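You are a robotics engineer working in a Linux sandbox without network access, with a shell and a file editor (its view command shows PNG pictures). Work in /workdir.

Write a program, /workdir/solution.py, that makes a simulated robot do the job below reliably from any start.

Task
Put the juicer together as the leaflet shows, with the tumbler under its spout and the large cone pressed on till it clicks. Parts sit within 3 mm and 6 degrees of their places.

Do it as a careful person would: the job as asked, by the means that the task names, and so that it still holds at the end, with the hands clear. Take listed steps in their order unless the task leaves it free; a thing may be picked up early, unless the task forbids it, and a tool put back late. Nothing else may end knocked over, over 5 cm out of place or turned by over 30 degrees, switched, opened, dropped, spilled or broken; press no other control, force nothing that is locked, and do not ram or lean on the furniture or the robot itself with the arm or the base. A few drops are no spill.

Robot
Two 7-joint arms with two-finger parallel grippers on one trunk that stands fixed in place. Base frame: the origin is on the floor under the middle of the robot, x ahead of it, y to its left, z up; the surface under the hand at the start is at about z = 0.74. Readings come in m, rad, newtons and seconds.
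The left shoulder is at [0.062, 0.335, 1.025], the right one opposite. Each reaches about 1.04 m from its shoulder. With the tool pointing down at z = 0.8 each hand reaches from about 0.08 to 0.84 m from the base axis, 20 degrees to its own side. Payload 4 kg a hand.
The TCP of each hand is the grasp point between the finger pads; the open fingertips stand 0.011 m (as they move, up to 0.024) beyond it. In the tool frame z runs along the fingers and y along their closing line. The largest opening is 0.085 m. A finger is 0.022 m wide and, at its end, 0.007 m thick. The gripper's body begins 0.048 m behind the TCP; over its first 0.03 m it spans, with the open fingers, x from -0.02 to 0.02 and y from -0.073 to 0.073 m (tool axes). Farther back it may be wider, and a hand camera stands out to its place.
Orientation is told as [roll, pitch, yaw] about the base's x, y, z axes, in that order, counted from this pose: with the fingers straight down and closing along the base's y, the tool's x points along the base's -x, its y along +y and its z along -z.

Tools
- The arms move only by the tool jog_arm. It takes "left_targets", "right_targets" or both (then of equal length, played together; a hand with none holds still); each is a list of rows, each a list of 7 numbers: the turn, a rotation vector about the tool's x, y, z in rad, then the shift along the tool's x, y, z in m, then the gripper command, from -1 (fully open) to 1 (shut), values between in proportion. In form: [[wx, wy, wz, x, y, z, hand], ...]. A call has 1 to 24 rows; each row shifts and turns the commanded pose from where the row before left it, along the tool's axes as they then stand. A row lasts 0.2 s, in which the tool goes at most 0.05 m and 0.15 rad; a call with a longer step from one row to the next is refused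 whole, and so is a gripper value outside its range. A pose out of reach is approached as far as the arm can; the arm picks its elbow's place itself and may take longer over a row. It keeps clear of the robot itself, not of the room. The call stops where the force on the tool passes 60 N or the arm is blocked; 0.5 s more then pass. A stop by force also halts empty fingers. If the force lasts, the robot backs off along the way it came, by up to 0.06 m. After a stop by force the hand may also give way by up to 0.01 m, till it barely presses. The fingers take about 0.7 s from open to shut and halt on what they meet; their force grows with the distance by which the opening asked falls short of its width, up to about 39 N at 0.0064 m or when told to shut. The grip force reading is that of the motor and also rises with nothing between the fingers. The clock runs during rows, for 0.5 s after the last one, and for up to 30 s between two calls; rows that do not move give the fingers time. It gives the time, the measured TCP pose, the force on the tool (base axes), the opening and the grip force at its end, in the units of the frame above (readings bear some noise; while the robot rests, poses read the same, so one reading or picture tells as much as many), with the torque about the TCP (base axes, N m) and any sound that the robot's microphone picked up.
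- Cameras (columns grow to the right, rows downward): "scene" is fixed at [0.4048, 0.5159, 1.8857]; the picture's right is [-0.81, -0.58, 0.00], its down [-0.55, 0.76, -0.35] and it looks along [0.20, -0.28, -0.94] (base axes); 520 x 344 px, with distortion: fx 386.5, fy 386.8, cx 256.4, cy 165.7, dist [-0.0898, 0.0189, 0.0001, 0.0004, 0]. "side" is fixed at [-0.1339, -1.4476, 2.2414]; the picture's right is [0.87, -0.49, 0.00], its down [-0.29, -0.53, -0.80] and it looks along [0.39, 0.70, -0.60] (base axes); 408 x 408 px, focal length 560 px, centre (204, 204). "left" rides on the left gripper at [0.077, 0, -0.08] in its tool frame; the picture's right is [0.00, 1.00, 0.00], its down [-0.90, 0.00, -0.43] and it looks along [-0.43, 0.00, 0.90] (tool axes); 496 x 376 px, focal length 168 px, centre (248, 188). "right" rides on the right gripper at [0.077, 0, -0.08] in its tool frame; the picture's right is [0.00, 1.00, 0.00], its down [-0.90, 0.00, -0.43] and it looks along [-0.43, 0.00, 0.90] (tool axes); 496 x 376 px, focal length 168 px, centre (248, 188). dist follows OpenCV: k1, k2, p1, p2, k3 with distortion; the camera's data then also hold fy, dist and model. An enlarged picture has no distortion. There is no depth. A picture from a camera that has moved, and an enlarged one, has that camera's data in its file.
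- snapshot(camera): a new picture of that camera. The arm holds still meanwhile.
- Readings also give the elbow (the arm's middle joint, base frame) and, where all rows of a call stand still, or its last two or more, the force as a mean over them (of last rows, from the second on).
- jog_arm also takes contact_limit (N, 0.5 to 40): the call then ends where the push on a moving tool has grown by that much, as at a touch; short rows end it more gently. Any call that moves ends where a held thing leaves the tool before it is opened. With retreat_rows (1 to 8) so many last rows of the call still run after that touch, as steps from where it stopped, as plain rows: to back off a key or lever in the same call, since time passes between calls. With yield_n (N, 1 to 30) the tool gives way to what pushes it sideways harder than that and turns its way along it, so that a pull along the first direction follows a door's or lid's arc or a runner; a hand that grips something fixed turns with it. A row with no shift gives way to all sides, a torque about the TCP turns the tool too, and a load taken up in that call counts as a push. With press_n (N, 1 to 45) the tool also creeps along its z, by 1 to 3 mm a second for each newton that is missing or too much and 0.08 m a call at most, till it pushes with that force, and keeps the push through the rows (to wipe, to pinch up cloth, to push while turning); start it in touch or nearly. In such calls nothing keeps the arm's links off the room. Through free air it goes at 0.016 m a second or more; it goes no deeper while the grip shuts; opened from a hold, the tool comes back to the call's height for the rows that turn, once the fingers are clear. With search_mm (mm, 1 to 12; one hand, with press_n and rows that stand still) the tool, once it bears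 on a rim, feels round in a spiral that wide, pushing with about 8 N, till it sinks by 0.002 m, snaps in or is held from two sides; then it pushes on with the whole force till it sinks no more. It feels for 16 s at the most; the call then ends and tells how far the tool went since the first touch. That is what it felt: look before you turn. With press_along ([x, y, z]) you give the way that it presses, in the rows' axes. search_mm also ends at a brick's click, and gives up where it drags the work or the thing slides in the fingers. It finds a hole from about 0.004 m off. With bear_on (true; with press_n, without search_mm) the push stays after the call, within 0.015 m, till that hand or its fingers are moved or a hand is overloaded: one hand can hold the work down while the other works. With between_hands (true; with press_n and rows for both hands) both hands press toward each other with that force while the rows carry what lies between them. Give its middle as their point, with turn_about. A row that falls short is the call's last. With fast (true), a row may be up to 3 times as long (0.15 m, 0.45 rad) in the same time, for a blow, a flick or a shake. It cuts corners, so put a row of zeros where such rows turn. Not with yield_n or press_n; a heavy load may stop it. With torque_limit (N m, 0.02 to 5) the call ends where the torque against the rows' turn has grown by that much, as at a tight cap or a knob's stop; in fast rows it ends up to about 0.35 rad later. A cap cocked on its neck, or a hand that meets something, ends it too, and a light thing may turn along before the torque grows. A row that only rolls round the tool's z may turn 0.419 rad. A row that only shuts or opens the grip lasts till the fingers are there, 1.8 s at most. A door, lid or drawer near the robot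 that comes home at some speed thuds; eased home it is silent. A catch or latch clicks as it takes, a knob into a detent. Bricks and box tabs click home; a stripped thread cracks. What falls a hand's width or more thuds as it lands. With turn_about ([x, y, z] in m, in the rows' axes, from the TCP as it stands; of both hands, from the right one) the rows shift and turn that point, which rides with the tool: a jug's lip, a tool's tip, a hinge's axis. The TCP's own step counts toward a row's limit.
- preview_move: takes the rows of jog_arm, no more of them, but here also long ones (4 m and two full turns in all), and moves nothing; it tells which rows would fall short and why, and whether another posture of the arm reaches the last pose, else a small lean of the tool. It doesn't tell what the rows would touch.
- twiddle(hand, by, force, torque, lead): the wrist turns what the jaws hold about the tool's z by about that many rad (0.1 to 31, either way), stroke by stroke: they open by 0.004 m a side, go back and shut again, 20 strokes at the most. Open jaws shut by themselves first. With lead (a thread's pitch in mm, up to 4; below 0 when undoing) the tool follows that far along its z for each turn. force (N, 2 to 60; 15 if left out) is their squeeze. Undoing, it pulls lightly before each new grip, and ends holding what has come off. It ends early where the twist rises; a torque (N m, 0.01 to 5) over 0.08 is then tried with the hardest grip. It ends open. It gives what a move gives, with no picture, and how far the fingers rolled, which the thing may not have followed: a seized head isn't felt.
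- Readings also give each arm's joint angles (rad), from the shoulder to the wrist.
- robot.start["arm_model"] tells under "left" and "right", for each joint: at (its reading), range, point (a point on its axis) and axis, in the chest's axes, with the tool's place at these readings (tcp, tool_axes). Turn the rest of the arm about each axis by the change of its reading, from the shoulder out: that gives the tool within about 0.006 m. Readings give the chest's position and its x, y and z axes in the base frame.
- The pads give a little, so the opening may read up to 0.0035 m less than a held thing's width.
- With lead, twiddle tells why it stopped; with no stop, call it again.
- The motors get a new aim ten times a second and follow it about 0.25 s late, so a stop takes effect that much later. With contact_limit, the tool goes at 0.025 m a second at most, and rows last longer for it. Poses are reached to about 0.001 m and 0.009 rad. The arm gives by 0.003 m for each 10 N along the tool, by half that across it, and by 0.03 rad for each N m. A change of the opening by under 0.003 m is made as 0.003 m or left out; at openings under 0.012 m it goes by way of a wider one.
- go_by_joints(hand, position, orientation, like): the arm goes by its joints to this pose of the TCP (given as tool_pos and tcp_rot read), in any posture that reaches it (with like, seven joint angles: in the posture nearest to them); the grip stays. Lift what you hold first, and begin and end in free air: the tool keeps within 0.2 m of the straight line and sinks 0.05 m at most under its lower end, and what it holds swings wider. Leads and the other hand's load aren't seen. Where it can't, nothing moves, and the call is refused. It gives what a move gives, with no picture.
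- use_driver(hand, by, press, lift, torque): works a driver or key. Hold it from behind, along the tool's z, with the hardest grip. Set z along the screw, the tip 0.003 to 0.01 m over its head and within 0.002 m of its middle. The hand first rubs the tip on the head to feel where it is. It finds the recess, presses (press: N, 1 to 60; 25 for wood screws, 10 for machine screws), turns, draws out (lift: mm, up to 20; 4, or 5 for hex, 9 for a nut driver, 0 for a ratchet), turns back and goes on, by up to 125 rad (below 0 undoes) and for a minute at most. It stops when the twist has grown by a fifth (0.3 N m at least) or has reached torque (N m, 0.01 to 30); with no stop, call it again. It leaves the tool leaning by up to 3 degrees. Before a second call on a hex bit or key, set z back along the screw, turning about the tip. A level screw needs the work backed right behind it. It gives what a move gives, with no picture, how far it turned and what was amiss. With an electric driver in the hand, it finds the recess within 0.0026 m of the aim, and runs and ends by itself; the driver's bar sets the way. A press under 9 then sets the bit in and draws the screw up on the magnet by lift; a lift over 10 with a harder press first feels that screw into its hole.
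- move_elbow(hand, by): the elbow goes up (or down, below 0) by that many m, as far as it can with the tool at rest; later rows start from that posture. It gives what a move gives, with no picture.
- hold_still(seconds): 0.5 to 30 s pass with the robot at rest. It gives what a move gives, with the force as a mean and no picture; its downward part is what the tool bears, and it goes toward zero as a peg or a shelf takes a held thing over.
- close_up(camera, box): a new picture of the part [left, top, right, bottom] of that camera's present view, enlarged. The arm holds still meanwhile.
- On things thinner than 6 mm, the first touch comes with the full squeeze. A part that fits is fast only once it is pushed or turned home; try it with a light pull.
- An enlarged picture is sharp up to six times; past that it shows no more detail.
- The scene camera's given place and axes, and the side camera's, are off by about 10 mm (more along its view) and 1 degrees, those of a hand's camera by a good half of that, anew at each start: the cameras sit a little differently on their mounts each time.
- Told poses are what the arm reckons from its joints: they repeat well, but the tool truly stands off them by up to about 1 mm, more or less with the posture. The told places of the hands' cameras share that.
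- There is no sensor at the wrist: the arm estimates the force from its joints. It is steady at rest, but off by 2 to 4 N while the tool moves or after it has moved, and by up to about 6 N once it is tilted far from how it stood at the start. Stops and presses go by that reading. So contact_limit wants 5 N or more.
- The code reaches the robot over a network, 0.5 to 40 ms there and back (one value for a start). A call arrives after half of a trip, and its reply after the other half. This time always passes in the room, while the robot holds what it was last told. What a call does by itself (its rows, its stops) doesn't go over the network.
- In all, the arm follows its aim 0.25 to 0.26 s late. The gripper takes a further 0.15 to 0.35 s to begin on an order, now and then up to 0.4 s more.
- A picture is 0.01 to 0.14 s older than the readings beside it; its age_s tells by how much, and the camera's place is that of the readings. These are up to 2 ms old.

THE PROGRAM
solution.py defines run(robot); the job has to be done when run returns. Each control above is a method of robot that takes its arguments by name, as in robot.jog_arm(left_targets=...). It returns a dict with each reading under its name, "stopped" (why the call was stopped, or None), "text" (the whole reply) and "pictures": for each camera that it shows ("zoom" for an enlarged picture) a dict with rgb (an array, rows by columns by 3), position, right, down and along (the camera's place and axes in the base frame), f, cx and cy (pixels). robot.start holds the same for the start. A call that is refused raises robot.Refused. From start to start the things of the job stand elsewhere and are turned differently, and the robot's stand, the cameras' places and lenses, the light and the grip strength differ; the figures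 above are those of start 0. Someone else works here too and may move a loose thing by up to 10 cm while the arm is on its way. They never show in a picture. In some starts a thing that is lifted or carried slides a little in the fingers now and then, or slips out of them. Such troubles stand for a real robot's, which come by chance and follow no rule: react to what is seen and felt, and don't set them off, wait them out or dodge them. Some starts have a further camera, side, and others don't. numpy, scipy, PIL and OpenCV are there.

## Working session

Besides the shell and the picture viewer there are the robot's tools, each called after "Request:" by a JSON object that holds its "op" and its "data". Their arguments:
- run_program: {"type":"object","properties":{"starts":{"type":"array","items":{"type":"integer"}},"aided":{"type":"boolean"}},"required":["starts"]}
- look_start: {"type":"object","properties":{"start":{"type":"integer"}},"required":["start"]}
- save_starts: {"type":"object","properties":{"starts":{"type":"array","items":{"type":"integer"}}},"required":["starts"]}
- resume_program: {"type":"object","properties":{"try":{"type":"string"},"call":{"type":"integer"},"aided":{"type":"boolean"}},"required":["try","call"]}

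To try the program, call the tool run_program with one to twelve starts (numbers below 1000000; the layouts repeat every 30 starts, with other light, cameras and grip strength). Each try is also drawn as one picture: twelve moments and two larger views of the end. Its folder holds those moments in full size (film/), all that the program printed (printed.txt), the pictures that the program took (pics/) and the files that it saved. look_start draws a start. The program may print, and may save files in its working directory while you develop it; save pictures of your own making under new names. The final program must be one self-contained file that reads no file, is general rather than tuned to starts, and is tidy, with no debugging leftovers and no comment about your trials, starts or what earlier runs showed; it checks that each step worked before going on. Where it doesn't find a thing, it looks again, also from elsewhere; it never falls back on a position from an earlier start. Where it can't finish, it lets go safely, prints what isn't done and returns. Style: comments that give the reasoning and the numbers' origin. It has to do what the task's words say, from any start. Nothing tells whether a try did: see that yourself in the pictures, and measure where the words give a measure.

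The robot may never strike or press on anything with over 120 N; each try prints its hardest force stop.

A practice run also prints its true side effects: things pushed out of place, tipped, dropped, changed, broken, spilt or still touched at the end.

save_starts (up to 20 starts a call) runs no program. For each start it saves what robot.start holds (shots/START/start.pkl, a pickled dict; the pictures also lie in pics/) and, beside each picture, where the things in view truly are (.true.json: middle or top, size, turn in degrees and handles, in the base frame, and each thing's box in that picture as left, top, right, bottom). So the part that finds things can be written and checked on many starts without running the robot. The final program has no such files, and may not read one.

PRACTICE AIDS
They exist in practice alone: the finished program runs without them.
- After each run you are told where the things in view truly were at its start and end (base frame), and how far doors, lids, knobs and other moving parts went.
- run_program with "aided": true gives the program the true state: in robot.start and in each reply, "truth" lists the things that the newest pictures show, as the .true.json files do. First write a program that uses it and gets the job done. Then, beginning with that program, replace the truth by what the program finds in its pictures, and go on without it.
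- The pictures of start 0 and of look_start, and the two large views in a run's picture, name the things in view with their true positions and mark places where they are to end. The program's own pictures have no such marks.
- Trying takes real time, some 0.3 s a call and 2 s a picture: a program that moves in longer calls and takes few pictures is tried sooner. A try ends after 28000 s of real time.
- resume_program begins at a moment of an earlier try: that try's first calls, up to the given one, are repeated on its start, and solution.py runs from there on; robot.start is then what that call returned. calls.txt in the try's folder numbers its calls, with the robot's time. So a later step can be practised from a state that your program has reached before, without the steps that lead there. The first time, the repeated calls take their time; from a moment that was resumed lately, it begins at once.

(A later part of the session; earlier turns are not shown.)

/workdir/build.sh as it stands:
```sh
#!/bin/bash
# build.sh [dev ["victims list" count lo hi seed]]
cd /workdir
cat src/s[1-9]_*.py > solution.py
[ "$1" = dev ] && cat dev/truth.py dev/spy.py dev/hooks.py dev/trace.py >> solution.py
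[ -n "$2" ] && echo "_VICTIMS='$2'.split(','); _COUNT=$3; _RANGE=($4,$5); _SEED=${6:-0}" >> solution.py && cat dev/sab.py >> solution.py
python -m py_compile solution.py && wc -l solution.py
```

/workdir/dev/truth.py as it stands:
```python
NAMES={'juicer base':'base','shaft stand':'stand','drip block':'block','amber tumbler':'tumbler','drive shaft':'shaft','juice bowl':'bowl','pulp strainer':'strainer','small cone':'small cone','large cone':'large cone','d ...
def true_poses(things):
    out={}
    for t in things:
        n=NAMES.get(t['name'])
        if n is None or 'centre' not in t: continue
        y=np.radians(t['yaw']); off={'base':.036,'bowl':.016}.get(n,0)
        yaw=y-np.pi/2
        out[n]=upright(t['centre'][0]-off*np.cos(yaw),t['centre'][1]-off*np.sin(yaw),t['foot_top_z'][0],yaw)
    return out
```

```bash
cd /workdir && cat src/s6_job.py
```

```text
# ---------------------------------------------------------------- the job

STEPS = ("block", "tumbler", "shaft", "bowl", "strainer", "small cone", "large cone", "cover")

# Turns to try, in degrees, when a keyed part does not go down. The small cone's socket is hidden under it.
TURNS = {"block": (0, 3, -3), "shaft": (0, 15, -15, 30), "bowl": (0, 3, -3, 6, -6), "small cone": (0, 12, 24, -12, -24)}


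class Job(Workplace):

    def misfit(self, part):
        """How far the part is from its seat, as a share of the 3 mm and 6 degrees allowed.

        Height is seen less well, but a part rests either on its seat or far above it. Those on the axis
        centre themselves once they are down. Twice the error of sight is put up with in both cases.
        """
        local, leeway = inv(self.base.pose) @ part.pose, 0.003 if part.seat[0] else 0.006
        turn = abs(wrap(yaw_of(local), 2 * np.pi / part.fits)) if part.name in ("block", "bowl") else 0.0
        return max(np.hypot(local[0, 3] - part.seat[0], local[1, 3]) / leeway, abs(local[2, 3] - part.seat[1]) / 0.006,
                   max(turn, tilt_of(local)) / np.radians(6))

    def way_in(self, part):
        """Shifts from the seat that the part passes on its way in. Once the spout is there, the tumbler goes under it."""
        if part.name == "tumbler" and self.parts["bowl"].placed:
            front = 0.04 * self.base.pose[:3, 0]
            return [front + UP * HOVER, front + UP * 0.0035, UP * 0.0035]
        return [UP * (part.entry + HOVER)]

    def resting_places(self, part):
        """Lists of poses in which the part may be left, one for each bare spot: upright and near ones first."""
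        spots = np.array([0.54, 0.05, TABLE]) + grid([0.16, 0.40, 0], 0.04)
        room = gaps(spots, self.solids(part) * [1, 1, 0, 1, 1])[0].min(1) - part.extent
        cost = np.linalg.norm(spots - part.pose[:3, 3], axis=1) - 3 * np.minimum(room, 0.07)
        spots = [spots[i] for i in np.argsort(cost) if room[i] > 0.02]
        for tilt in (0, *part.topples[:1]):
            for spot in [self.in_stand()[:3, 3]] if part.name == "shaft" and not tilt else spots[:45:3]:
                yield [shifted(rest, spot) for rest in rests(part, [tilt], 12)]

    def workable(self, base_pose, margin):
        """Whether a hand will reach each part and its seat, with the juicer there and built up that far."""
        scene = {**self.parts, "base": replace(self.base, pose=base_pose)}
        for name in STEPS:
            part = scene.pop(name)
            solids, goals = solids_of(scene.values()), seats(part, scene["base"])
            juicer = np.linalg.norm(solids[:, :2] - base_pose[:2, 3], axis=1, keepdims=True) < 0.01
            if not part.lost and not plan_move(part, part.pose, [part.pose], solids + juicer * [0, 0, 0, margin, margin]):
                return False
            if not plan_move(part, goals[0], goals[:1], solids, part.entry):
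                return False
            scene[name] = replace(part, pose=goals[0])
        return True

    def plan_room(self, failed):
        """The least shift of the base that leaves the hands good room; None if there is none."""
        solids, hull = self.solids(self.base), apply(self.base.pose, self.base.hull())
        for shift in sorted(grid([0.12, 0.12, 0], 0.015), key=np.linalg.norm):
            goal = shifted(self.base.pose, shift)
            if all(clearance(hull + share * shift, solids) > 0.005 for share in (0.5, 1)) and self.workable(goal, 0.02):
                return plan_move(self.base, self.base.pose, [goal], solids, failed=failed)
        return None

    def plan_to_seat(self, part, start, failed=()):
        loose_turn = np.radians(min(TURNS.get(part.name, [0])))
        plan = plan_move(part, start, seats(part, self.base), self.solids(part), part.entry, loose_turn, failed)
        return plan and replace(plan, seat=inv(self.base.pose) @ plan.goal)

    def plan_relay(self, part, failed):
        """A move to a place on the table from which the part can be taken to its seat, or at least stood up."""
        solids = self.solids(part)

        def way_on(pose):
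            plan = self.plan_to_seat(part, pose)
            if not plan and tilt_of(pose) > TOPPLED and part.name != "shaft":
                plan = plan_move(part, pose, [upright(*pose[:2, 3], TABLE, k * np.pi / 6) for k in range(12)], solids)
            return plan.cost if plan else np.inf

        for goals in self.resting_places(part):
            if plan_move(part, part.pose, goals, solids):
                costs = [way_on(goal) for goal in goals]
                goals = [goal for goal, cost in zip(goals, costs) if cost < min(costs) + 1.5]
                plan = goals and plan_move(part, part.pose, goals, solids, failed=failed)
                if plan:
                    return plan
        raise Trouble("there is no room to take it")

    def check_hold(self, arm):
        """See how the part lies in the fingers now. Between the pads it can only slide in their plane."""
        part = arm.load
        part.pose = before = arm.pose @ arm.hold
        pivot = frame(apply(arm.pose, [0, 0, fingertip(part.width) - PAD]), rot(UP * yaw_of(arm.pose[:3, :3] @ DOWNWARD)))
        stages = [[0.003, 0.001, 0, 0, 0, 0], [0.012, 0.001, 0.025, 0.04, 0.25, 0.06 * (part.fits == 1)]]
        pose, share = self.fit([arm.look(part.middle, part.extent + 0.01)], part, stages, pivot)
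        if share > SURE:
            part.pose, arm.hold = pose, inv(arm.pose) @ pose
        return apart(before, part.pose) < 0.002 and angle_between(before, part.pose) < 0.03

    def take(self, arm, part, grasp):
        arm.grip(part.opening)
        self.go(arm, backed(part.pose @ grasp, standoff(part)), 0.012)
        # Someone may have moved the part, or its neighbours, while the hand was on its way.
        still_there = self.measure(arm, part, 0.008)
        self.glance(arm)
        if not still_there:
            raise Trouble("it is no longer where it was")
        goal = part.pose @ grasp
        arm.line(backed(goal, 0.02))
        arm.settle(arm.aim)
        if arm.line(goal, 0.004, contact_limit=10) and apart(arm.pose, goal) > 0.003:
            raise Trouble("the fingers met something")
        if not self.measure(arm, part, 0.003):
            raise Trouble("it is not between the fingers")
        arm.grip(0.0)
        if abs(arm.gap - part.width) > 0.004:
            raise Trouble(f"the fingers closed to {arm.gap * 1000:.0f} mm on it")
        arm.load, arm.hold = part, inv(arm.pose) @ part.pose
        arm.hold[1, 3] = inv(grasp)[1, 3]      # closing centres the part between the pads

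    def lift(self, arm):
        part, start = arm.load, arm.aim
        for shift in self.way_in(part)[::-1] if self.on_juicer(part) or part.name == "shaft" else [UP * SKIM]:
            arm.line(shifted(start, shift), 0.006)
        self.check_hold(arm)

    def lower(self, arm, goal, searches=2):
        """Down till the part touches. If that is too soon, feel round for the way in. Returns the height left."""
        def height():
            return (arm.pose @ arm.hold)[2, 3] - goal[2, 3]

        arm.line(raised(goal, -0.012) @ inv(arm.hold), 0.003, contact_limit=8)
        before = np.inf
        for _ in range(searches):
            if arm.load.down < height() < before - 0.0015:
                before = height()
                arm.follow([arm.aim] * 3, press_n=10, search_mm=4, press_along=(-arm.pose[2, :3]).tolist())
        return height()

    def work_in(self, arm, goal, height):
        """Lower the part into its seat from that height, at other turns if it will not go."""
        part = arm.load
        for searches in (0, 2) if part.name in ("bowl", "small cone") else (2,):
            for turn in np.radians(TURNS.get(part.name, [0])):
                arm.line(raised(goal @ spin(turn), height) @ inv(arm.hold), 0.006)
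                arm.settle(arm.aim)
                height = self.lower(arm, goal @ spin(turn), searches)
                if height < -0.008:
                    raise Trouble("its seat is not under it")
                if height < part.down:
                    return
                height += 0.004
                arm.line(raised(arm.pose, 0.004))       # turning in touch would drag the light base along
        raise Trouble("it does not go down")

    def release(self, arm):
        part, arm.load = arm.load, None
        part.pose = arm.pose @ arm.hold
        arm.grip(part.width + SLACK)
        arm.line(raised(arm.aim, 0.012), 0.006)
        self.withdraw(arm, part)

    def withdraw(self, arm, part):
        """Back along the fingers, and up till there is room to open them wide, out of the camera's sight."""
        pose = backed(arm.aim, standoff(part))
        rise = rise_to_clear(apply(pose, hand_outline(MAX_OPENING)), self.solids(), 0.005)
        for height in (0, rise) if rise > 0 else (0,):
            arm.line(within_reach(arm.side, raised(pose, height)), 0.015)
        arm.grip(MAX_OPENING)

    def seat(self, arm, seat):
        """Bring the held part to a pose in the base's frame and let go."""
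        part = arm.load
        way = self.way_in(part)
        self.go(arm, shifted(self.base.pose @ seat, way[0]) @ inv(arm.hold), HOVER)
        for _ in range(3):
            if self.check_hold(arm):
                break
            arm.line(shifted(self.base.pose @ seat, way[0]) @ inv(arm.hold), 0.006)
        if not self.sight_juicer(arm):
            raise Trouble("the juicer is no longer where it was")
        for shift in way[1:]:
            arm.line(shifted(self.base.pose @ seat, shift) @ inv(arm.hold), 0.006)
        self.work_in(arm, self.base.pose @ seat, way[-1][2])
        self.release(arm)
        part.pose = self.base.pose @ upright(part.seat[0], 0, part.seat[1], yaw_of(inv(self.base.pose) @ part.pose))
        self.glance(arm)

    def set_down(self, arm, goal):
        """Leave the held part on the table, or the shaft in its stand."""
        part = arm.load
        hover = raised(goal, 2 * HOVER if part.name == "shaft" else HOVER)
        self.go(arm, hover @ inv(arm.hold), HOVER)
        self.check_hold(arm)
        arm.line(hover @ inv(arm.hold), 0.006)
        if self.lower(arm, goal) > 0.008:
            raise Trouble("something is in the way under it")
        self.release(arm)
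        part.pose = goal

    def back_off(self, arm, part):
        """After a mishap: put the part down if it is still held, and get the empty hand clear."""
        arm.aim = arm.pose
        if arm.load:
            self.glance(arm)
            for goals in self.resting_places(part):
                tool = easiest(arm, [raised(goal, 0.04) @ inv(arm.hold) for goal in goals], self.solids(part), 0.008)
                if tool is not None and arm.load:
                    with suppress(Trouble):
                        self.set_down(arm, raised(tool @ arm.hold, -0.04))
        if arm.load:
            self.lower(arm, raised(arm.pose @ arm.hold, -0.25), 0)
            self.release(arm)
        elif arm.opening < MAX_OPENING:
            arm.grip(max(arm.opening, part.width + SLACK))
            self.withdraw(arm, part)

    def next_move(self, part, failed):
        """What to do with the part as it was just seen; None if it is where it belongs."""
        if part is self.base:
            return None if len(failed) > 2 or self.workable(part.pose, 0.003) else self.plan_room(failed)
        if self.misfit(part) < (0.7 if len(failed) < 3 else 1.0):
            return None
        return self.plan_to_seat(part, part.pose, failed) or self.plan_relay(part, failed)

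    def move(self, part, plan):
        arm = self.arms[plan.side]
        if plan.seat is not None and self.seen_by is not arm:
            self.examine(self.base, arm)    # the two arms' reckonings differ by a millimetre or two
        self.take(arm, part, plan.grasp)
        if part is self.base:       # too heavy to hang from its short hub, so it is slid over the table
            arm.line(shifted(arm.aim, plan.goal[:3, 3] - part.pose[:3, 3]), 0.004, pressing=True, contact_limit=30)
            return self.release(arm)
        self.lift(arm)
        if plan.seat is None:
            self.set_down(arm, plan.goal)
        else:
            self.seat(arm, plan.seat)

    def click(self, cone):
        """Press on the cone's tip with shut fingers, harder step by step, till it snaps home."""
        tip = apply(cone.pose, [0, 0, cone.height])
        choices = []
        for lean in np.radians(np.arange(0, 31, 5)):
            for yaw in np.arange(24) * np.pi / 12:
                axes = tool_axes(yaw, lean)
                pose = frame(tip - axes @ [-min(lean * 0.015, 0.006), 0, fingertip(0)], axes)
                choices += [(strain(side, raised(pose, 0.02)) + (lean / 0.3) ** 2, side, pose) for side in SIDE]
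        _, side, pose = min(choices, key=lambda choice: choice[0])
        arm = self.arms[side]
        self.go(arm, raised(pose, 0.04), 0.012)
        arm.grip(0.0)
        arm.line(raised(pose, 0.012))
        arm.settle(arm.aim)
        unloaded = arm.force[2]
        arm.line(raised(pose, -0.008), 0.002, contact_limit=8)
        # The arm is a spring of about 1 N per mm. It also yields sideways, which is steered against.
        for _ in range(22):
            x, y, sunk = pose[:3, 3] - arm.pose[:3, 3]
            if self.snapped() or arm.force[2] - unloaded > 50 or sunk > 0.009:
                break
            arm.follow([shifted(arm.aim, [x / 3, y / 3, -0.003])], pressing=True)
        arm.line(raised(pose, 0.04), 0.01)
        arm.grip(MAX_OPENING)
        if not self.snapped():
            raise Trouble("it did not click")
        cone.pose = raised(cone.pose, -0.002)

    def snapped(self):
        return any("snap" in sound for arm in self.arms.values() for sound in arm.sounds)

    def attend(self, part):
        """Look at the part and move it, until it is seen where it belongs."""
        part.placed, failed = False, []
        for arm in self.arms.values():
            arm.sounds = []
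        for _ in range(10):
            try:
                if self.seen_by is None and part is not self.base:
                    self.examine(self.base)
                self.examine(part)
                plan = self.next_move(part, failed)
                if plan is None:
                    if part.name == "large cone":
                        self.click(part)
                    part.placed = True
                    return
                failed.append(part.pose @ plan.grasp)       # if there is a next round, this grip did not do it
                self.move(part, plan)
            except Trouble as trouble:
                print(f"{part.name}: {trouble}; looking again")
                self.seen_by = None
                for arm in self.arms.values():
                    self.back_off(arm, part)
        raise Trouble(f"the {part.name} could not be put in its place")

    def run(self):
        self.take_stock()
        # The tumbler is the only part that nothing holds, so it gets another look at the end.
        for name in ("base", *STEPS, "tumbler"):
            self.attend(self.parts[name])


def run(robot):
    job = Job(robot)
    try:
        job.run()
    except (Trouble, robot.Refused) as trouble:
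        print(f"Stopped: {trouble}. Not in place:", ", ".join(name for name in STEPS if not job.parts[name].placed))
    for arm in job.arms.values():
        with suppress(Trouble):
            job.park(arm)
```

```bash
cd /workdir && ./build.sh && cat dev/post.py && cat dev/sum.py && cat dev/trace.py && cat dev/sab.py && ls runs | tail -20
```

```text
1466 solution.py
exec(open('dev/env.py').read())
def post5(side, poses):
    wrist = poses[..., :3, 3] - HAND * poses[..., :3, 2]
    line = wrist - shoulder(side)
    span = np.linalg.norm(line, axis=-1, keepdims=True)
    along = line / span
    over = UP - along * along[..., 2:]
    over /= np.linalg.norm(over, axis=-1, keepdims=True)
    length = np.clip(span, 0.2, 0.72)
    cosine = (UPPER_ARM ** 2 + length ** 2 - FOREARM ** 2) / (2 * UPPER_ARM * length)
    forearm = (along * length - UPPER_ARM * (cosine * along + np.sqrt(1 - cosine ** 2) * over)) / FOREARM
    axis=np.cross(over,along); inward=np.cross(axis,forearm); z=poses[...,:3,2]
    return np.arctan2((z*axis).sum(-1),(z*inward).sum(-1))
R=[]
for run in [r for r in RUNS if r[:3] in sys.argv[1:]]:
    for e in load(run):
        if e['call']!='jog_arm': continue
        s=next(k[:-8] for k in e['kw'] if k.endswith('_targets'))
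        if len(e['kw'][s+'_targets'])<4: continue
        T=toolpose(e,s); sp,b,r,wx=posture(s,T); q=e[s+'_joint angles']
        R.append((run,e['n'],e['tag'].split('/')[-1],s[0],float(post5(s,T)),float(b),float(r),float(np.arccos(-T[2,2])),e[s+'_elbow'][2],q,float(sp)))
A=np.array([r[4:9] for r in R]); Q=np.array([r[9] for r in R])
print(len(R)); 
for lo,hi in ((0,.3),(.3,.6),(.6,.9),(.9,1.2),(1.2,1.6),(1.6,2.2),(2.2,3.2)):
    m=(abs(A[:,0])>=lo)&(abs(A[:,0])<hi)&(Q[:,5]>0)
    if m.any(): print(lo,hi,m.sum(),'bend err',np.percentile(Q[m,5]-A[m,1],[0,5,50,95,100])*10,'elbow',A[m,4].min())
for r in R:
    if r[0] not in('019_start19','019_start5') and (abs(r[4])>1.0 or r[9][5]<.42 or r[8]<1.05 or abs(r[9][6])>2.75): print(r[0][1:3],r[0][9:],*r[1:4],np.array(r[4:9]),np.array(r[9]))
# one-line-per-event summary of a batch: sum.py 015
import sys,glob,re
for r in sorted(glob.glob(f'/workdir/runs/{sys.argv[1]}*'),key=lambda r:int(r.split('start')[1].split('_')[0])):
    L=open(r+'/trace.txt').read().splitlines(); print('##',r.split('/')[-1],L[-1].strip()[:60]); part=''; out=[]
    for l in L:
        n=l[:4].strip(); t=' '.join(l[12:].split())
        if t.startswith('attend'): part=t.split('= ')[1]
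        m=re.match(r'fit (\w+) (.*?) (-?[\d.]+) tilt ([\d.]+)/?(\d+)? (err \[(.*?)\])?',t)
        if m:
            e=[float(x) for x in m[7].split()] if m[7] else [0]
            if float(m[3])<.45 or max(map(abs,e))>2.5 or (m[5] and abs(float(m[4])-float(m[5]))>3): out.append(f'{n} {t.split(" moved")[0][4:]}')
        elif re.match(r'TROUBLE|STOP|HEARD thud|plan_relay|look_round|Traceback|set_down|stand_up',t) or (t.startswith('survey') and part): out.append(f'{n} [{part}] {t[:100]}')
        elif t.startswith('lower') and abs(float(t.split()[1]))>3 and part!='small cone': out.append(f'{n} [{part}] {t}')
        elif t.startswith('misfit') and .65<float(t.split()[1])<9: out.append(f'{n} [{part}] {t}')
        elif t.startswith('pick_out'):
            m=re.search(r'err \[(.*?)\]',t)
            if part or 'None' in t or (m and max(abs(float(x)) for x in m[1].split())>6): out.append(f'{n} {t}')
    k=int(sys.argv[2]) if len(sys.argv)>2 else 14
    print('\n'.join('   '+o for o in out[:k])+(f'\n   ... {len(out)-k} more' if len(out)>k else ''))


# ---- development tracer
import time as _time, functools as _ft
_TR=open('trace.txt','w'); _DEPTH=[0]; _JOB=[None]; _TRUE={}; _NOW=[0.0]
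np.set_printoptions(precision=1,floatmode="fixed",suppress=True,linewidth=190)
def _say(*a): print(f'{len(LOG)-1:4} {_NOW[0]:6.1f}','  '*_DEPTH[0],*a,file=_TR,flush=True)
_keep=Spy.keep
def _keep2(s,name,kw,rep):
    _keep(s,name,kw,rep); _NOW[0]=rep.get('t',_NOW[0])
    if rep.get('pictures'):
        _TRUE.clear(); _TRUE.update({NAMES.get(t['name']):t for t in rep.get('truth') or []})
        if _JOB[0]: LOG[-1]['belief']={n:p.pose for n,p in _JOB[0].parts.items()}; LOG[-1]['mounts']={s:a.mount for s,a in _JOB[0].arms.items()}
    if rep.get('heard'): _say('HEARD',rep['heard'])
    if name=='jog_arm' and len(kw)==1 and 'click' not in TAG[0]:
        f=np.array(rep[next(iter(kw))[:-8]+'_wrist_force'])
        if np.linalg.norm(f)>12: _say('STOP? force',f,TAG[0][-40:])
    st=rep.get('stopped')
    if st and 'as much as was asked' not in st: _say('STOP',st[:110])
Spy.keep=_keep2
def _err(part,pose=None):
    pose=part.pose if pose is None else pose
    if pose is None: return 'None'
    t=_TRUE.get(part.name); s=f'tilt {np.degrees(tilt_of(pose)):.1f}'
    if not t: return s+f' at {pose[:3,3]*1e3}'
    T=true_poses([t])[part.name]; off={'base':.036,'bowl':.016}.get(part.name,0)
    d=(apply(pose,[off,0,part.height/2])-t['centre'])*1e3
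    per={'base':360,'bowl':360,'block':180,'shaft':60,'small cone':60}.get(part.name)
    return s+f"/{t['tilt']} err {d}"+(f" yaw {wrap(np.degrees(yaw_of(pose)-yaw_of(T)),per):.1f}" if per else '')
def _rel(name):
    if name not in _TRUE or 'base' not in _TRUE: return ''
    T=true_poses([_TRUE[name],_TRUE['base']]); q=inv(T['base'])@T[name]
    return f"TRUE rel {q[:3,3]*1e3} yaw {np.degrees(yaw_of(q)):.0f} tilt {_TRUE[name]['tilt']}"
def _wrap(cls,name,before=None,after=None):
    f=getattr(cls,name)
    @_ft.wraps(f)
    def g(s,*a,**k):
        if isinstance(s,Workplace): _JOB[0]=s
        old=TAG[0]; p=next((x for x in a if isinstance(x,Part)),None) or next((x.load for x in a if isinstance(x,Arm) and x.load),None)
        TAG[0]=old+'/'+name+(':'+p.name if p else '')
        if before: _say(name,before(s,*a,**k)); _DEPTH[0]+=1
        try: r=f(s,*a,**k)
        except Trouble as x:
            if not getattr(x,'told',0): _say('TROUBLE in',name,x); x.told=1
            raise
        finally: TAG[0]=old; _DEPTH[0]-=bool(before)
        if after: _say(name,after(r,s,*a,**k))
        return r
    setattr(cls,name,g)
def _plan(pl): return pl and f'{pl.side} cost {pl.cost:.1f} lean {np.degrees(np.arcsin(pl.grasp[2,0])):.0f} goal {pl.goal[:3,3]*1e3}'
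exec(_HOOKS)
_run=run
def run(robot):
    robot=Spy(robot); t=_time.time()
    try: _run(robot)
    except Exception: traceback.print_exc(); _say(traceback.format_exc())
    robot.snapshot(camera='scene'); bad=[]; worst=0
    for n,p in make_parts().items():
        if n not in STEPS: continue
        if n not in _TRUE or 'base' not in _TRUE: bad.append(n+'?'); continue
        T=true_poses([_TRUE[n],_TRUE['base']]); q=inv(T['base'])@T[n]; d=np.hypot(q[0,3]-p.seat[0],q[1,3])*1e3; worst=max(worst,d)
        if d>3 or abs(q[2,3]-p.seat[1]+.002*(n=='large cone'))>.0011 or _TRUE[n]['tilt']>3: bad.append(n)
    _say('END',bad or 'OK',f'{worst:.1f}','real',round(_time.time()-t),'cpu',round(_time.process_time()))
    dump()
def print(*a,**k):
    import builtins
    if k or str(a[0]).startswith('Stopped'): builtins.print(*a,**k)


# ---- development saboteur: opens the fingers somewhere in a carry, to exercise the recovery
_SAB={}; _ARMED=[None]
def _sab_setup(robot):
    rng=np.random.default_rng(int(abs(robot.start['pictures']['scene']['position'][0])*1e7)+_SEED)
    for n in rng.choice(_VICTIMS,_COUNT,replace=False): _SAB[str(n)]=rng.uniform(*_RANGE)
    _say('STOP! sabotage',{k:round(v,2) for k,v in _SAB.items()})
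_travel=Arm.travel; _follow=Arm.follow
def _travel2(s,*a,**k):
    _ARMED[0]=_SAB.pop(s.load.name,None) if s.load else None
    return _travel(s,*a,**k)
def _follow2(s,poses,**k):
    f,_ARMED[0]=_ARMED[0],None
    if f is None: return _follow(s,poses,**k)
    n=max(1,int(round(f*len(poses)))); _follow(s,poses[:n]); p=s.load
    p.pose,p.lost,s.load=s.pose@s.hold,True,None
    _say('STOP! dropping',p.name,'at',apply(inv(_JOB[0].base.pose),p.pose[:3,3])*1e3)
    s.grip(min(MAX_OPENING,p.width+.012)); s.robot.hold_still(seconds=1.5); s.robot.snapshot(camera='scene'); _say('STOP! lies',_rel(p.name))
    raise Trouble('it slipped out of the fingers')
Arm.travel=_travel2; Arm.follow=_follow2
_init=Job.__init__
def _init2(s,robot): _init(s,robot); _sab_setup(robot)
Job.__init__=_init2
018_start13
018_start14
018_start15
018_start16
018_start17
018_start4
018_start8
018_start9
019_start13
019_start15
019_start16
019_start17
019_start18
019_start19
019_start2
019_start3
019_start44
019_start5
019_start6
019_start9
```

Request:
{"op": "run_program", "data": {"starts": [31,37]}}

```text
start 31: the program ran to its end; ended at 548 s after 375 calls; force stops 0; side effects: none; picture: runs/020_start31/film.png
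truly, at the start (base frame, m): juicer base middle [0.677, -0.091, 0.8], turned -91.0 degrees; drip block middle [0.446, 0.045, 0.748], turned -11.0 degrees; amber tumbler middle [0.447, -0.048, 0.774], turned -117.0 degrees; drive shaft middle [0.497, -0.259, 0.777], turned -96.0 degrees; juice bowl middle [0.738, 0.116, 0.764], turned 73.0 degrees; pulp strainer middle [0.881, -0.284, 0.76], turned -82.0 degrees; small cone middle [0.475, 0.165, 0.764], turned 135.0 degrees; dust cover middle [0.611, 0.326, 0.78], turned 20.0 degrees; large cone middle [0.629, -0.371, 0.771], turned -132.0 degrees; shaft stand middle [0.497, -0.259, 0.749], turned -96.0 degrees
truly, at the end (base frame, m): juicer base middle [0.677, -0.091, 0.8], turned -91.0 degrees; drip block middle [0.603, -0.09, 0.762], turned 90.0 degrees; amber tumbler middle [0.603, -0.09, 0.804], turned -132.0 degrees; drive shaft middle [0.713, -0.091, 0.878], turned -31.0 degrees; juice bowl middle [0.697, -0.092, 0.869], turned -89.0 degrees; pulp strainer middle [0.713, -0.091, 0.89], turned -67.0 degrees; small cone middle [0.713, -0.091, 0.9], turned 150.0 degrees; dust cover middle [0.714, -0.091, 0.936], turned -70.0 degrees; large cone middle [0.713, -0.091, 0.907], turned -60.0 degrees; shaft stand middle [0.497, -0.259, 0.749], turned -96.0 degrees

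start 37: the program ran to its end; ended at 1187 s after 654 calls; force stops 0; side effects: none; picture: runs/020_start37/film.png
truly, at the start (base frame, m): juicer base middle [0.635, 0.012, 0.8], turned -89.0 degrees; drip block middle [0.488, -0.141, 0.748], turned 83.0 degrees; amber tumbler middle [0.377, -0.208, 0.774], turned -152.0 degrees; drive shaft middle [0.537, -0.219, 0.777], turned -102.0 degrees; juice bowl middle [0.657, 0.223, 0.764], turned -98.0 degrees; pulp strainer middle [0.863, -0.103, 0.76], turned -83.0 degrees; small cone middle [0.79, 0.035, 0.764], turned -79.0 degrees; dust cover middle [0.616, 0.426, 0.78], turned -128.0 degrees; large cone middle [0.643, -0.292, 0.771], turned -40.0 degrees; shaft stand middle [0.537, -0.219, 0.749], turned -102.0 degrees
truly, at the end (base frame, m): juicer base middle [0.629, 0.002, 0.8], turned -89.0 degrees; drip block middle [0.554, -0.001, 0.762], turned 92.0 degrees; amber tumbler middle [0.555, -0.002, 0.804], turned -137.0 degrees; drive shaft middle [0.665, 0.003, 0.878], turned -89.0 degrees; juice bowl middle [0.648, 0.002, 0.869], turned -90.0 degrees; pulp strainer middle [0.664, 0.001, 0.89], turned -139.0 degrees; small cone middle [0.665, 0.003, 0.9], turned -149.0 degrees; dust cover middle [0.663, 0.001, 0.936], turned -146.0 degrees; large cone middle [0.665, 0.003, 0.907], turned -12.0 degrees; shaft stand middle [0.537, -0.219, 0.749], turned -102.0 degrees
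small cone: there is no room to take it; looking again
small cone: there is no room to take it; looking again
small cone: there is no room to take it; looking again
small cone: the small cone is not to be found; looking again
small cone: the left arm did not arrive: it fell short; looking again
small cone: the left arm did not arrive: it fell short; looking again
small cone: the left arm did not arrive: it fell short; looking again
```

View /workdir/runs/020_start37/film.png

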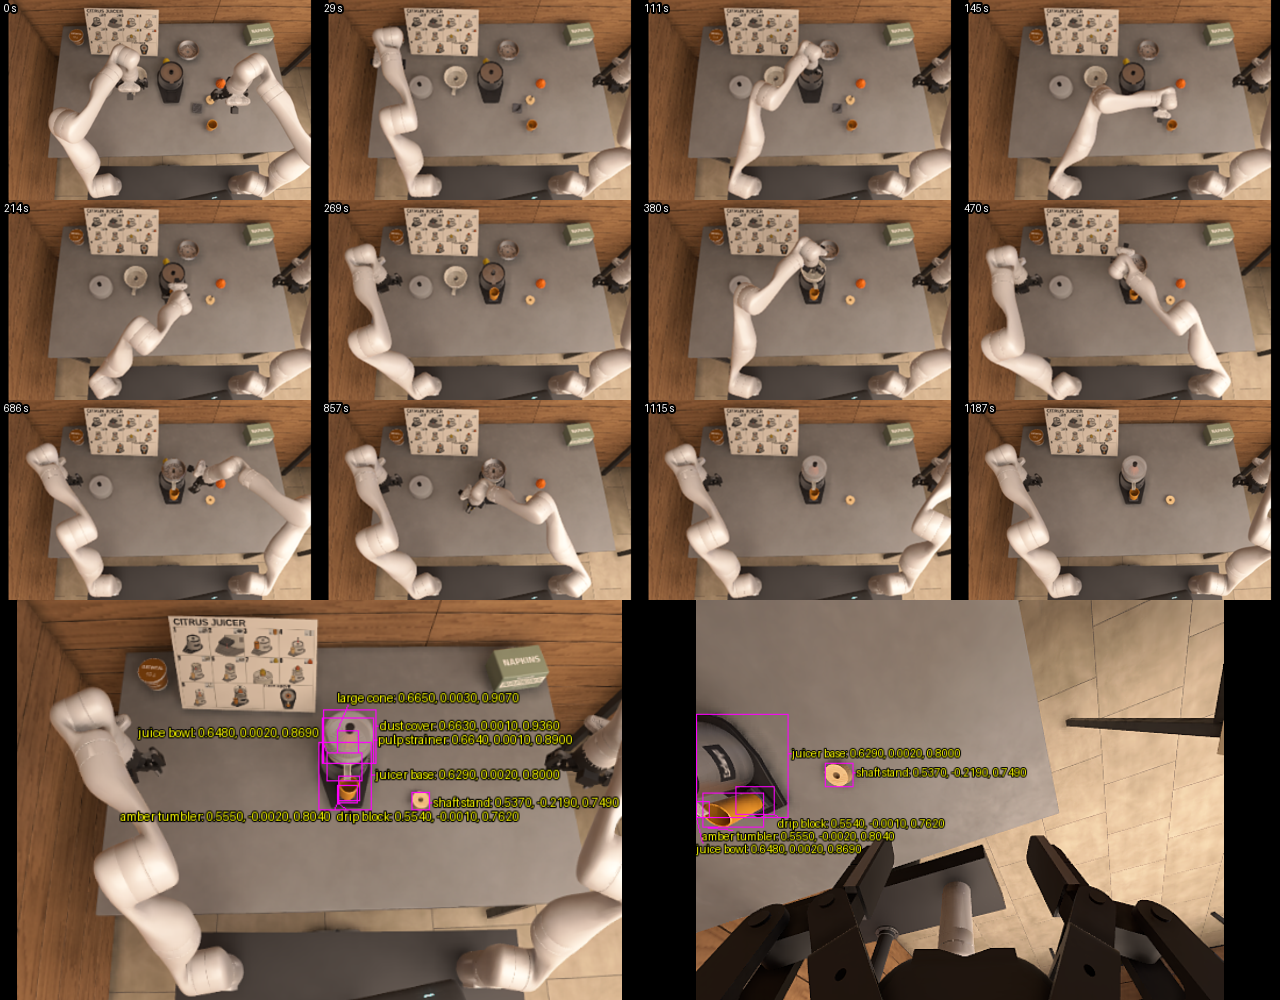

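```bash
cd /workdir && ls runs/020_start37 runs/020_start37/pics | head -20; sed -n 1,5p runs/020_start37/calls.txt | cut -c1-300; cat dev/env.py dev/hooks.py dev/calls.py dev/ov.py dev/tplan.py
```

```text
runs/020_start37:
calls.txt
film
film.png
pics
printed.txt
solution.py

runs/020_start37/pics:
000_left.json
000_left.png
000_right.json
000_right.png
000_scene.json
000_scene.png
000_side.json
000_side.png
006_zoom.json
006_zoom.png
008_zoom.json
1 8.2 s go_by_joints
2 16.2 s go_by_joints
3 19.2 s jog_arm
4 19.2 s close_up
5 21.1 s jog_arm
import sys,time,glob,re,os; sys.path[:0]=['dev','.']
for _f in ('s1_geom','s2_shapes','s2_view','s3_arm','s4_plan'): exec(compile(open(f'src/{_f}.py').read(),_f,'exec'))
exec(open('dev/truth.py').read())
from lg import load,pic,pickle,montage
np.set_printoptions(precision=1,floatmode="fixed",suppress=True,linewidth=190)
def toolpose(st,s):
    r,pt,y=st[s+'_tcp_rot']; return frame(st[s+'_tool_pos'],rot(UP*y)@rot([0,pt,0])@rot([r,0,0])@DOWNWARD)
MOUNTS=pickle.load(open('dev/mounts.pkl','rb')) if os.path.exists('dev/mounts.pkl') else {}
def mkview(run,e,mask=True,mount=None):
    s=e['kw']['camera']; p=pic(e)
    v=View(p,toolpose(e['state'],s),MOUNTS.get((run,s),CAMERA) if mount is None else mount,e['state'][s+'_finger_gap'] if mask else None)
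    v.rgb=p['rgb']; v.e=e; v.run=run; v.side=s; return v
def shots(run,pat): return [e for e in load(run) if e['pics'] and e['call']!='start' and re.search(pat,e['tag'])]
def one(n): return [(SHAPES[n],np.eye(4))]
def draw(v,items,k=2,others=(),gamma=1,mask=True,crop=None):
    im=cv2.resize((255*(v.rgb/255.)**gamma).astype(np.uint8),None,fx=k,fy=k,interpolation=cv2.INTER_CUBIC)
    if mask:
        for c in cv2.findContours(cv2.resize(v.free,None,fx=k,fy=k).round().astype(np.uint8),cv2.RETR_LIST,cv2.CHAIN_APPROX_NONE)[0]: cv2.drawContours(im,[c],0,(0,128,255),1)
    U=[]
    for body,pose in items:
        for u in v.project(v.edges(body,pose,others,400)[0]):
            U.append(u*k)
            if np.all(np.abs(u)<5000): cv2.circle(im,(int(round((u[0]+.5)*k-.5)),int(round((u[1]+.5)*k-.5))),2,(0,255,0),-1)
    if crop:
        c=(np.min(U,0)+np.max(U,0))/2; h=max(np.ptp(U,axis=0))/2*1.2
        im=cv2.warpAffine(im,np.array([[crop/2/h,0,crop/2-c[0]*crop/2/h],[0,crop/2/h,crop/2-c[1]*crop/2/h]]),(crop,crop),flags=cv2.INTER_AREA)
    return im
def dpose(a,b):
    q=inv(a)@b; return np.r_[q[:3,3]*1e3,np.degrees(rotvec(q[:3,:3]))]
RUNS=[r for r in sorted(os.path.basename(r) for r in glob.glob('runs/0*')) if r>='007' and r[:3]!='010']
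def truths(e):
    T=true_poses(e.get('truth') or []); tilt={NAMES.get(t['name']):t.get('tilt',0) for t in e.get('truth') or []}
    return T,tilt
def oth(T,n): return [(SHAPES[m],p) for m,p in T.items() if m!=n]
def bview(run,e):
    return mkview(run,e,mount=e['mounts'][e['kw']['camera']])
BEST=pickle.load(open('dev/best.pkl','rb')) if os.path.exists('dev/best.pkl') else {}
def tview(run,e): return mkview(run,e,mount=BEST.get((run,e['kw']['camera']),e.get('mounts',{}).get(e['kw']['camera'])))
_HOOKS='''
_wrap(Workplace,'calibrate'); _wrap(Workplace,'survey',lambda s,a,*x:a.side); _wrap(Workplace,'look_round',lambda s,c,r,*a:f'{c*1e3} {r}')
_wrap(Workplace,'pick_out',None,lambda r,s,p,v,c,sp,*a,**k:f'{p.name} {r} {_SC[0]:.2f} z{sp[2]} {_err(p)}')
_wrap(Workplace,'fit',None,lambda r,s,v,p,*a:f'{TAG[0].split("/")[-1].split(":")[0]}{len(v)} {p.name} {r[1]:.2f} {_err(p,r[0])} moved {(r[0][:3,3]-p.pose[:3,3])*1e3}')
_wrap(Workplace,'measure'); _wrap(Workplace,'sight_juicer'); _wrap(Workplace,'confirm',None,None); _wrap(Job,'check_hold'); _wrap(Workplace,'glance')
_wrap(Workplace,'examine',lambda s,p,*a:p.name)
_wrap(Job,'attend',lambda s,p,**k:'======== '+p.name+' early'*len(k))
_wrap(Job,'misfit',None,lambda r,s,p:f'{r:.2f} '+(_rel(p.name) if r<9 else ''))
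_wrap(Job,'plan_relay',None,lambda r,*a:_plan(r))
_wrap(Job,'take',lambda s,a,p,g:f'{a.side} lean {_lean(g)}/{_lean(p.pose@g)}',lambda r,s,a,p,g:f'gap {a.gap*1e3:.1f}')
_wrap(Job,'seat',lambda s,a,*x:''); _wrap(Job,'set_down',lambda s,a,*x:''); _wrap(Job,'back_off')
_wrap(Job,'work_in',lambda s,a,*x:_rel(a.load.name),lambda r,s,a,g,h:f'{((a.pose@a.hold)[:3,3]-g[:3,3])*1e3}')
_wrap(Job,'lower',None,lambda r,s,a,*g:f'{r*1e3:.1f} F {a.force} '+('searched' if 'search_mm' in LOG[-1]['kw'] else ''))
_wrap(Job,'click',lambda *a:'',lambda *a:'ok'); _wrap(Arm,'unwind',lambda s:s.side)
_scan=scan; _SC=[0]
def scan(*a):
    r=_scan(*a); _SC[0]=r[1]; return r
def _lean(g): return round(np.degrees(np.arctan2(g[2,0],-g[2,2])))
def _plan(pl): return pl and f'{pl.side} cost {pl.cost:.1f} lean {_lean(pl.grasp)} goal {pl.goal[:3,3]*1e3} tilt {np.degrees(tilt_of(pl.goal)):.0f}'
'''
exec(open('dev/env.py').read())
L=load(sys.argv[1])
for e in L[int(sys.argv[2]):int(sys.argv[3])+1]:
    kw=e['kw']; s=next((k[:-8] for k in kw if k.endswith('_targets')),kw.get('hand'))
    if not s: print(e['n'],e['call'],e['tag'][-50:]); continue
    rows=np.array(kw.get(s+'_targets',[[0]*7]))
    print(e['n'],e['t'],e['call'][:3],s[0],len(rows),'sum',rows[:,3:6].sum(0)*1e3,np.degrees(rows[:,:3].sum(0)),'pos',np.array(e[s+'_tool_pos'])*1e3,'rot',np.degrees(e[s+'_tcp_rot']),'F',np.array(e[s+'_wrist_force']),'gap',e[s+'_finger_gap'],{k:v for k,v in kw.items() if 'targ' not in k and k!='press_along'},(e['stopped'] or '')[:70],e.get('heard') or '', np.round(e[s+'_joint angles'],1) if len(sys.argv)>4 else '')
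# overlay of the belief (at the time of the NEXT picture or this one) on pictures: ov.py run n1,n2,... [part]
exec(open('dev/env.py').read())
run=sys.argv[1]; L=load(run); ims=[];lab=[]
E=[L[int(n)] for n in sys.argv[2].split(',')] if sys.argv[2][0].isdigit() else shots(run,sys.argv[2])
for e in E:
    v=bview(run,e); B={n:p for n,p in e['belief'].items() if p is not None}
    names=sys.argv[3].split(',') if len(sys.argv)>3 else []
    im=draw(v,[(one(n),B[n]) for n in names if n in B],2,[(SHAPES[m],p) for m,p in B.items() if m not in names],.7,mask=bool(names))
    ims.append(cv2.resize(im,None,fx=.5,fy=.5,interpolation=cv2.INTER_AREA)); lab.append(f"{e['n']} {e['tag'][-40:]}")
montage(ims,'v/a.png',min(len(ims),3 if len(ims)<10 else 4),1 if len(ims)<10 else .8,lab)
import json,glob,time,pickle,sys,types
exec(open('solution.py').read().split('NAMES={')[0]); exec(open('dev/truth.py').read())
def lean(g): return round(np.degrees(np.arctan2(g[2,0],-g[2,2])))
def world(s):
    T=[]
    for f in glob.glob(f'shots/{s}/pics/*.true.json'): T+=json.load(open(f))['things']
    J=Job(types.SimpleNamespace(start=pickle.load(open(f'shots/{s}/start.pkl','rb'))))
    for n,p in true_poses(T).items(): J.parts[n].pose=p; J.parts[n].lost=False
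    if J.stand.pose is None: J.stand.pose=raised(J.parts['shaft'].pose,-.004); J.stand.lost=False
    return J
if __name__=='__main__':
  rng=np.random.default_rng(int(sys.argv[2]) if len(sys.argv)>2 else 0)
  for s in range(20):
    J=world(s); o=[];t0=time.time()
    pl=J.next_move(J.base,[])
    if pl: o.append(f'early {((pl.goal-J.base.pose)[:2,3]*1e3).round()} {pl.side} {lean(pl.grasp)}'); J.base.pose=pl.goal
    for n in STEPS:
        p=J.parts[n]; txt=n[:4]+':'
        if sys.argv[1]=='fall':
            if not p.topples: p.pose=seats(p,J.base)[0]; p.placed=True; continue
            while True:
                c=p.pose[:3,3]+rng.uniform(0,1)*(J.base.pose[:3,3]-p.pose[:3,3])+rng.normal(0,.03,3); c[2]=TABLE
                if gaps(c[None],J.solids(p)*[1,1,0,1,1])[0].min()>p.extent: break
            R=rests(p,p.topples); p.pose=shifted(R[rng.integers(len(R))],c)
        for k in range(5):
            pl=J.plan_to_seat(p,p.pose); done=pl is not None
            try: pl=pl or J.plan_relay(p,[])
            except Trouble: txt+=f'NONE({gaps(p.middle[None],J.solids(p))[0].min()*1e3:.0f},{np.degrees(tilt_of(p.pose)):.0f})'; break
            txt+=f"{pl.side[0]}{lean(pl.grasp)}/{pl.cost:.1f}"+('' if done else '>'); p.pose=pl.goal
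            if done: break
        o.append(txt); p.pose=seats(p,J.base)[0]; p.placed=True
    print(s,' '.join(o),round(time.time()-t0,1),flush=True)
```

```bash
cd /workdir && cat dev/slips.py; grep -H "slipped" runs/01[1-8]*/trace.txt | cut -c1-200; ls runs | wc -l; ls runs | tr '\n' ' '
```

```text
exec(open('dev/env.py').read())
for run in RUNS:
    if not re.search(sys.argv[1],run): continue
    try: L=load(run)
    except Exception as x: continue
    for i,e in enumerate(L):
        if 'left the tool' in str(e.get('stopped')):
            s='left' if 'left_targets' in e['kw'] else 'right'
            j=i
            while L[j-1]['call']!='jog_arm' or (s+'_targets' in L[j-1]['kw'] and L[j-1]['kw'][s+'_targets'][-1][6]>.95): j-=1
            g=L[j]['state']; print(run,i,e['tag'][-40:],'dt',round(e['t']-g['t'],1),'moved',(np.array(e[s+'_tool_pos'])-g[s+'_tool_pos'])*1e3,e.get('heard'))
runs/015_start0/trace.txt: 125  188.3        TROUBLE in set_down it slipped out of the fingers
runs/015_start1/trace.txt: 228  315.6      TROUBLE in seat it slipped out of the fingers
runs/016_start0/trace.txt:  46  102.2      TROUBLE in seat it slipped out of the fingers
runs/016_start12/trace.txt:  44  102.9      TROUBLE in set_down it slipped out of the fingers
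runs/016_start7/trace.txt:  45  104.8      TROUBLE in set_down it slipped out of the fingers
runs/018_start14/trace.txt: 123  193.4      TROUBLE in seat it slipped out of the fingers
runs/018_start14/trace.txt: 159  272.7      TROUBLE in seat it slipped out of the fingers
83
002_start0 003_start0 004_start3 005_start3 006_start1 006_start3 006_start5 007_start2 007_start4 007_start5 008_start0 008_start10 008_start3 008_start6 008_start8 008_start9 009_start0 009_start1 009_start11 009_start12 009_start13 009_start14 009_start17 009_start2 009_start4 009_start5 009_start7 009_start9 010_start2 010_start9 011_start2 011_start9 012_start4 012_start9 013_start2 014_start2 014_start4 015_start0 015_start1 015_start3 015_start5 015_start6 015_start9 016_start0 016_start1 016_start10 016_start11 016_start12 016_start13 016_start17 016_start3 016_start4 016_start7 016_start8 016_start9 017_start1 017_start7 018_start0 018_start10 018_start11 018_start12 018_start13 018_start14 018_start15 018_start16 018_start17 018_start4 018_start8 018_start9 019_start13 019_start15 019_start16 019_start17 019_start18 019_start19 019_start2 019_start3 019_start44 019_start5 019_start6 019_start9 020_start31 020_start37 
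```

```bash
cd /workdir && python dev/slips.py '^01|^00[789]' 2>&1 | cut -c1-200; df -h /workdir | tail -1; du -sh runs
```

```text
007_start4 171  dt 0.0 moved [0.0 0.0 0.0] None
008_start0 98  dt 8.3 moved [-163.3  399.8  128.0] None
008_start3 146  dt 2.8 moved [-24.7  40.4  94.6] None
008_start6 38  dt 5.5 moved [105.3 -42.8 110.5] thud
015_start0 125 tall:block/back_off:block/set_down:block dt 19.7 moved [ -84.4 -174.6   86.3] thud
015_start1 228 /install:strainer/seat:strainer dt 4.0 moved [-40.2  39.6  62.0] None
016_start0 46 /attend:block/seat:block dt 7.5 moved [ -84.6 -176.2   90.5] None
016_start12 44 /attend:block/set_down:block dt 7.3 moved [-202.3   59.2   15.8] None
016_start7 45 /attend:base/set_down:base dt 5.0 moved [-27.7 -31.8  15.4] None
018_start14 123 /attend:shaft/seat:shaft dt 5.3 moved [90.5 68.7 30.0] None
018_start14 159 /attend:shaft/seat:shaft dt 5.3 moved [25.0 25.1 29.3] thud
019_start6 440 /attend:large cone/seat:large cone dt 5.1 moved [ 5.2 12.9 89.7] None
/dev/vda        252G  5.3G   76G   7% /
3.8G	runs
```

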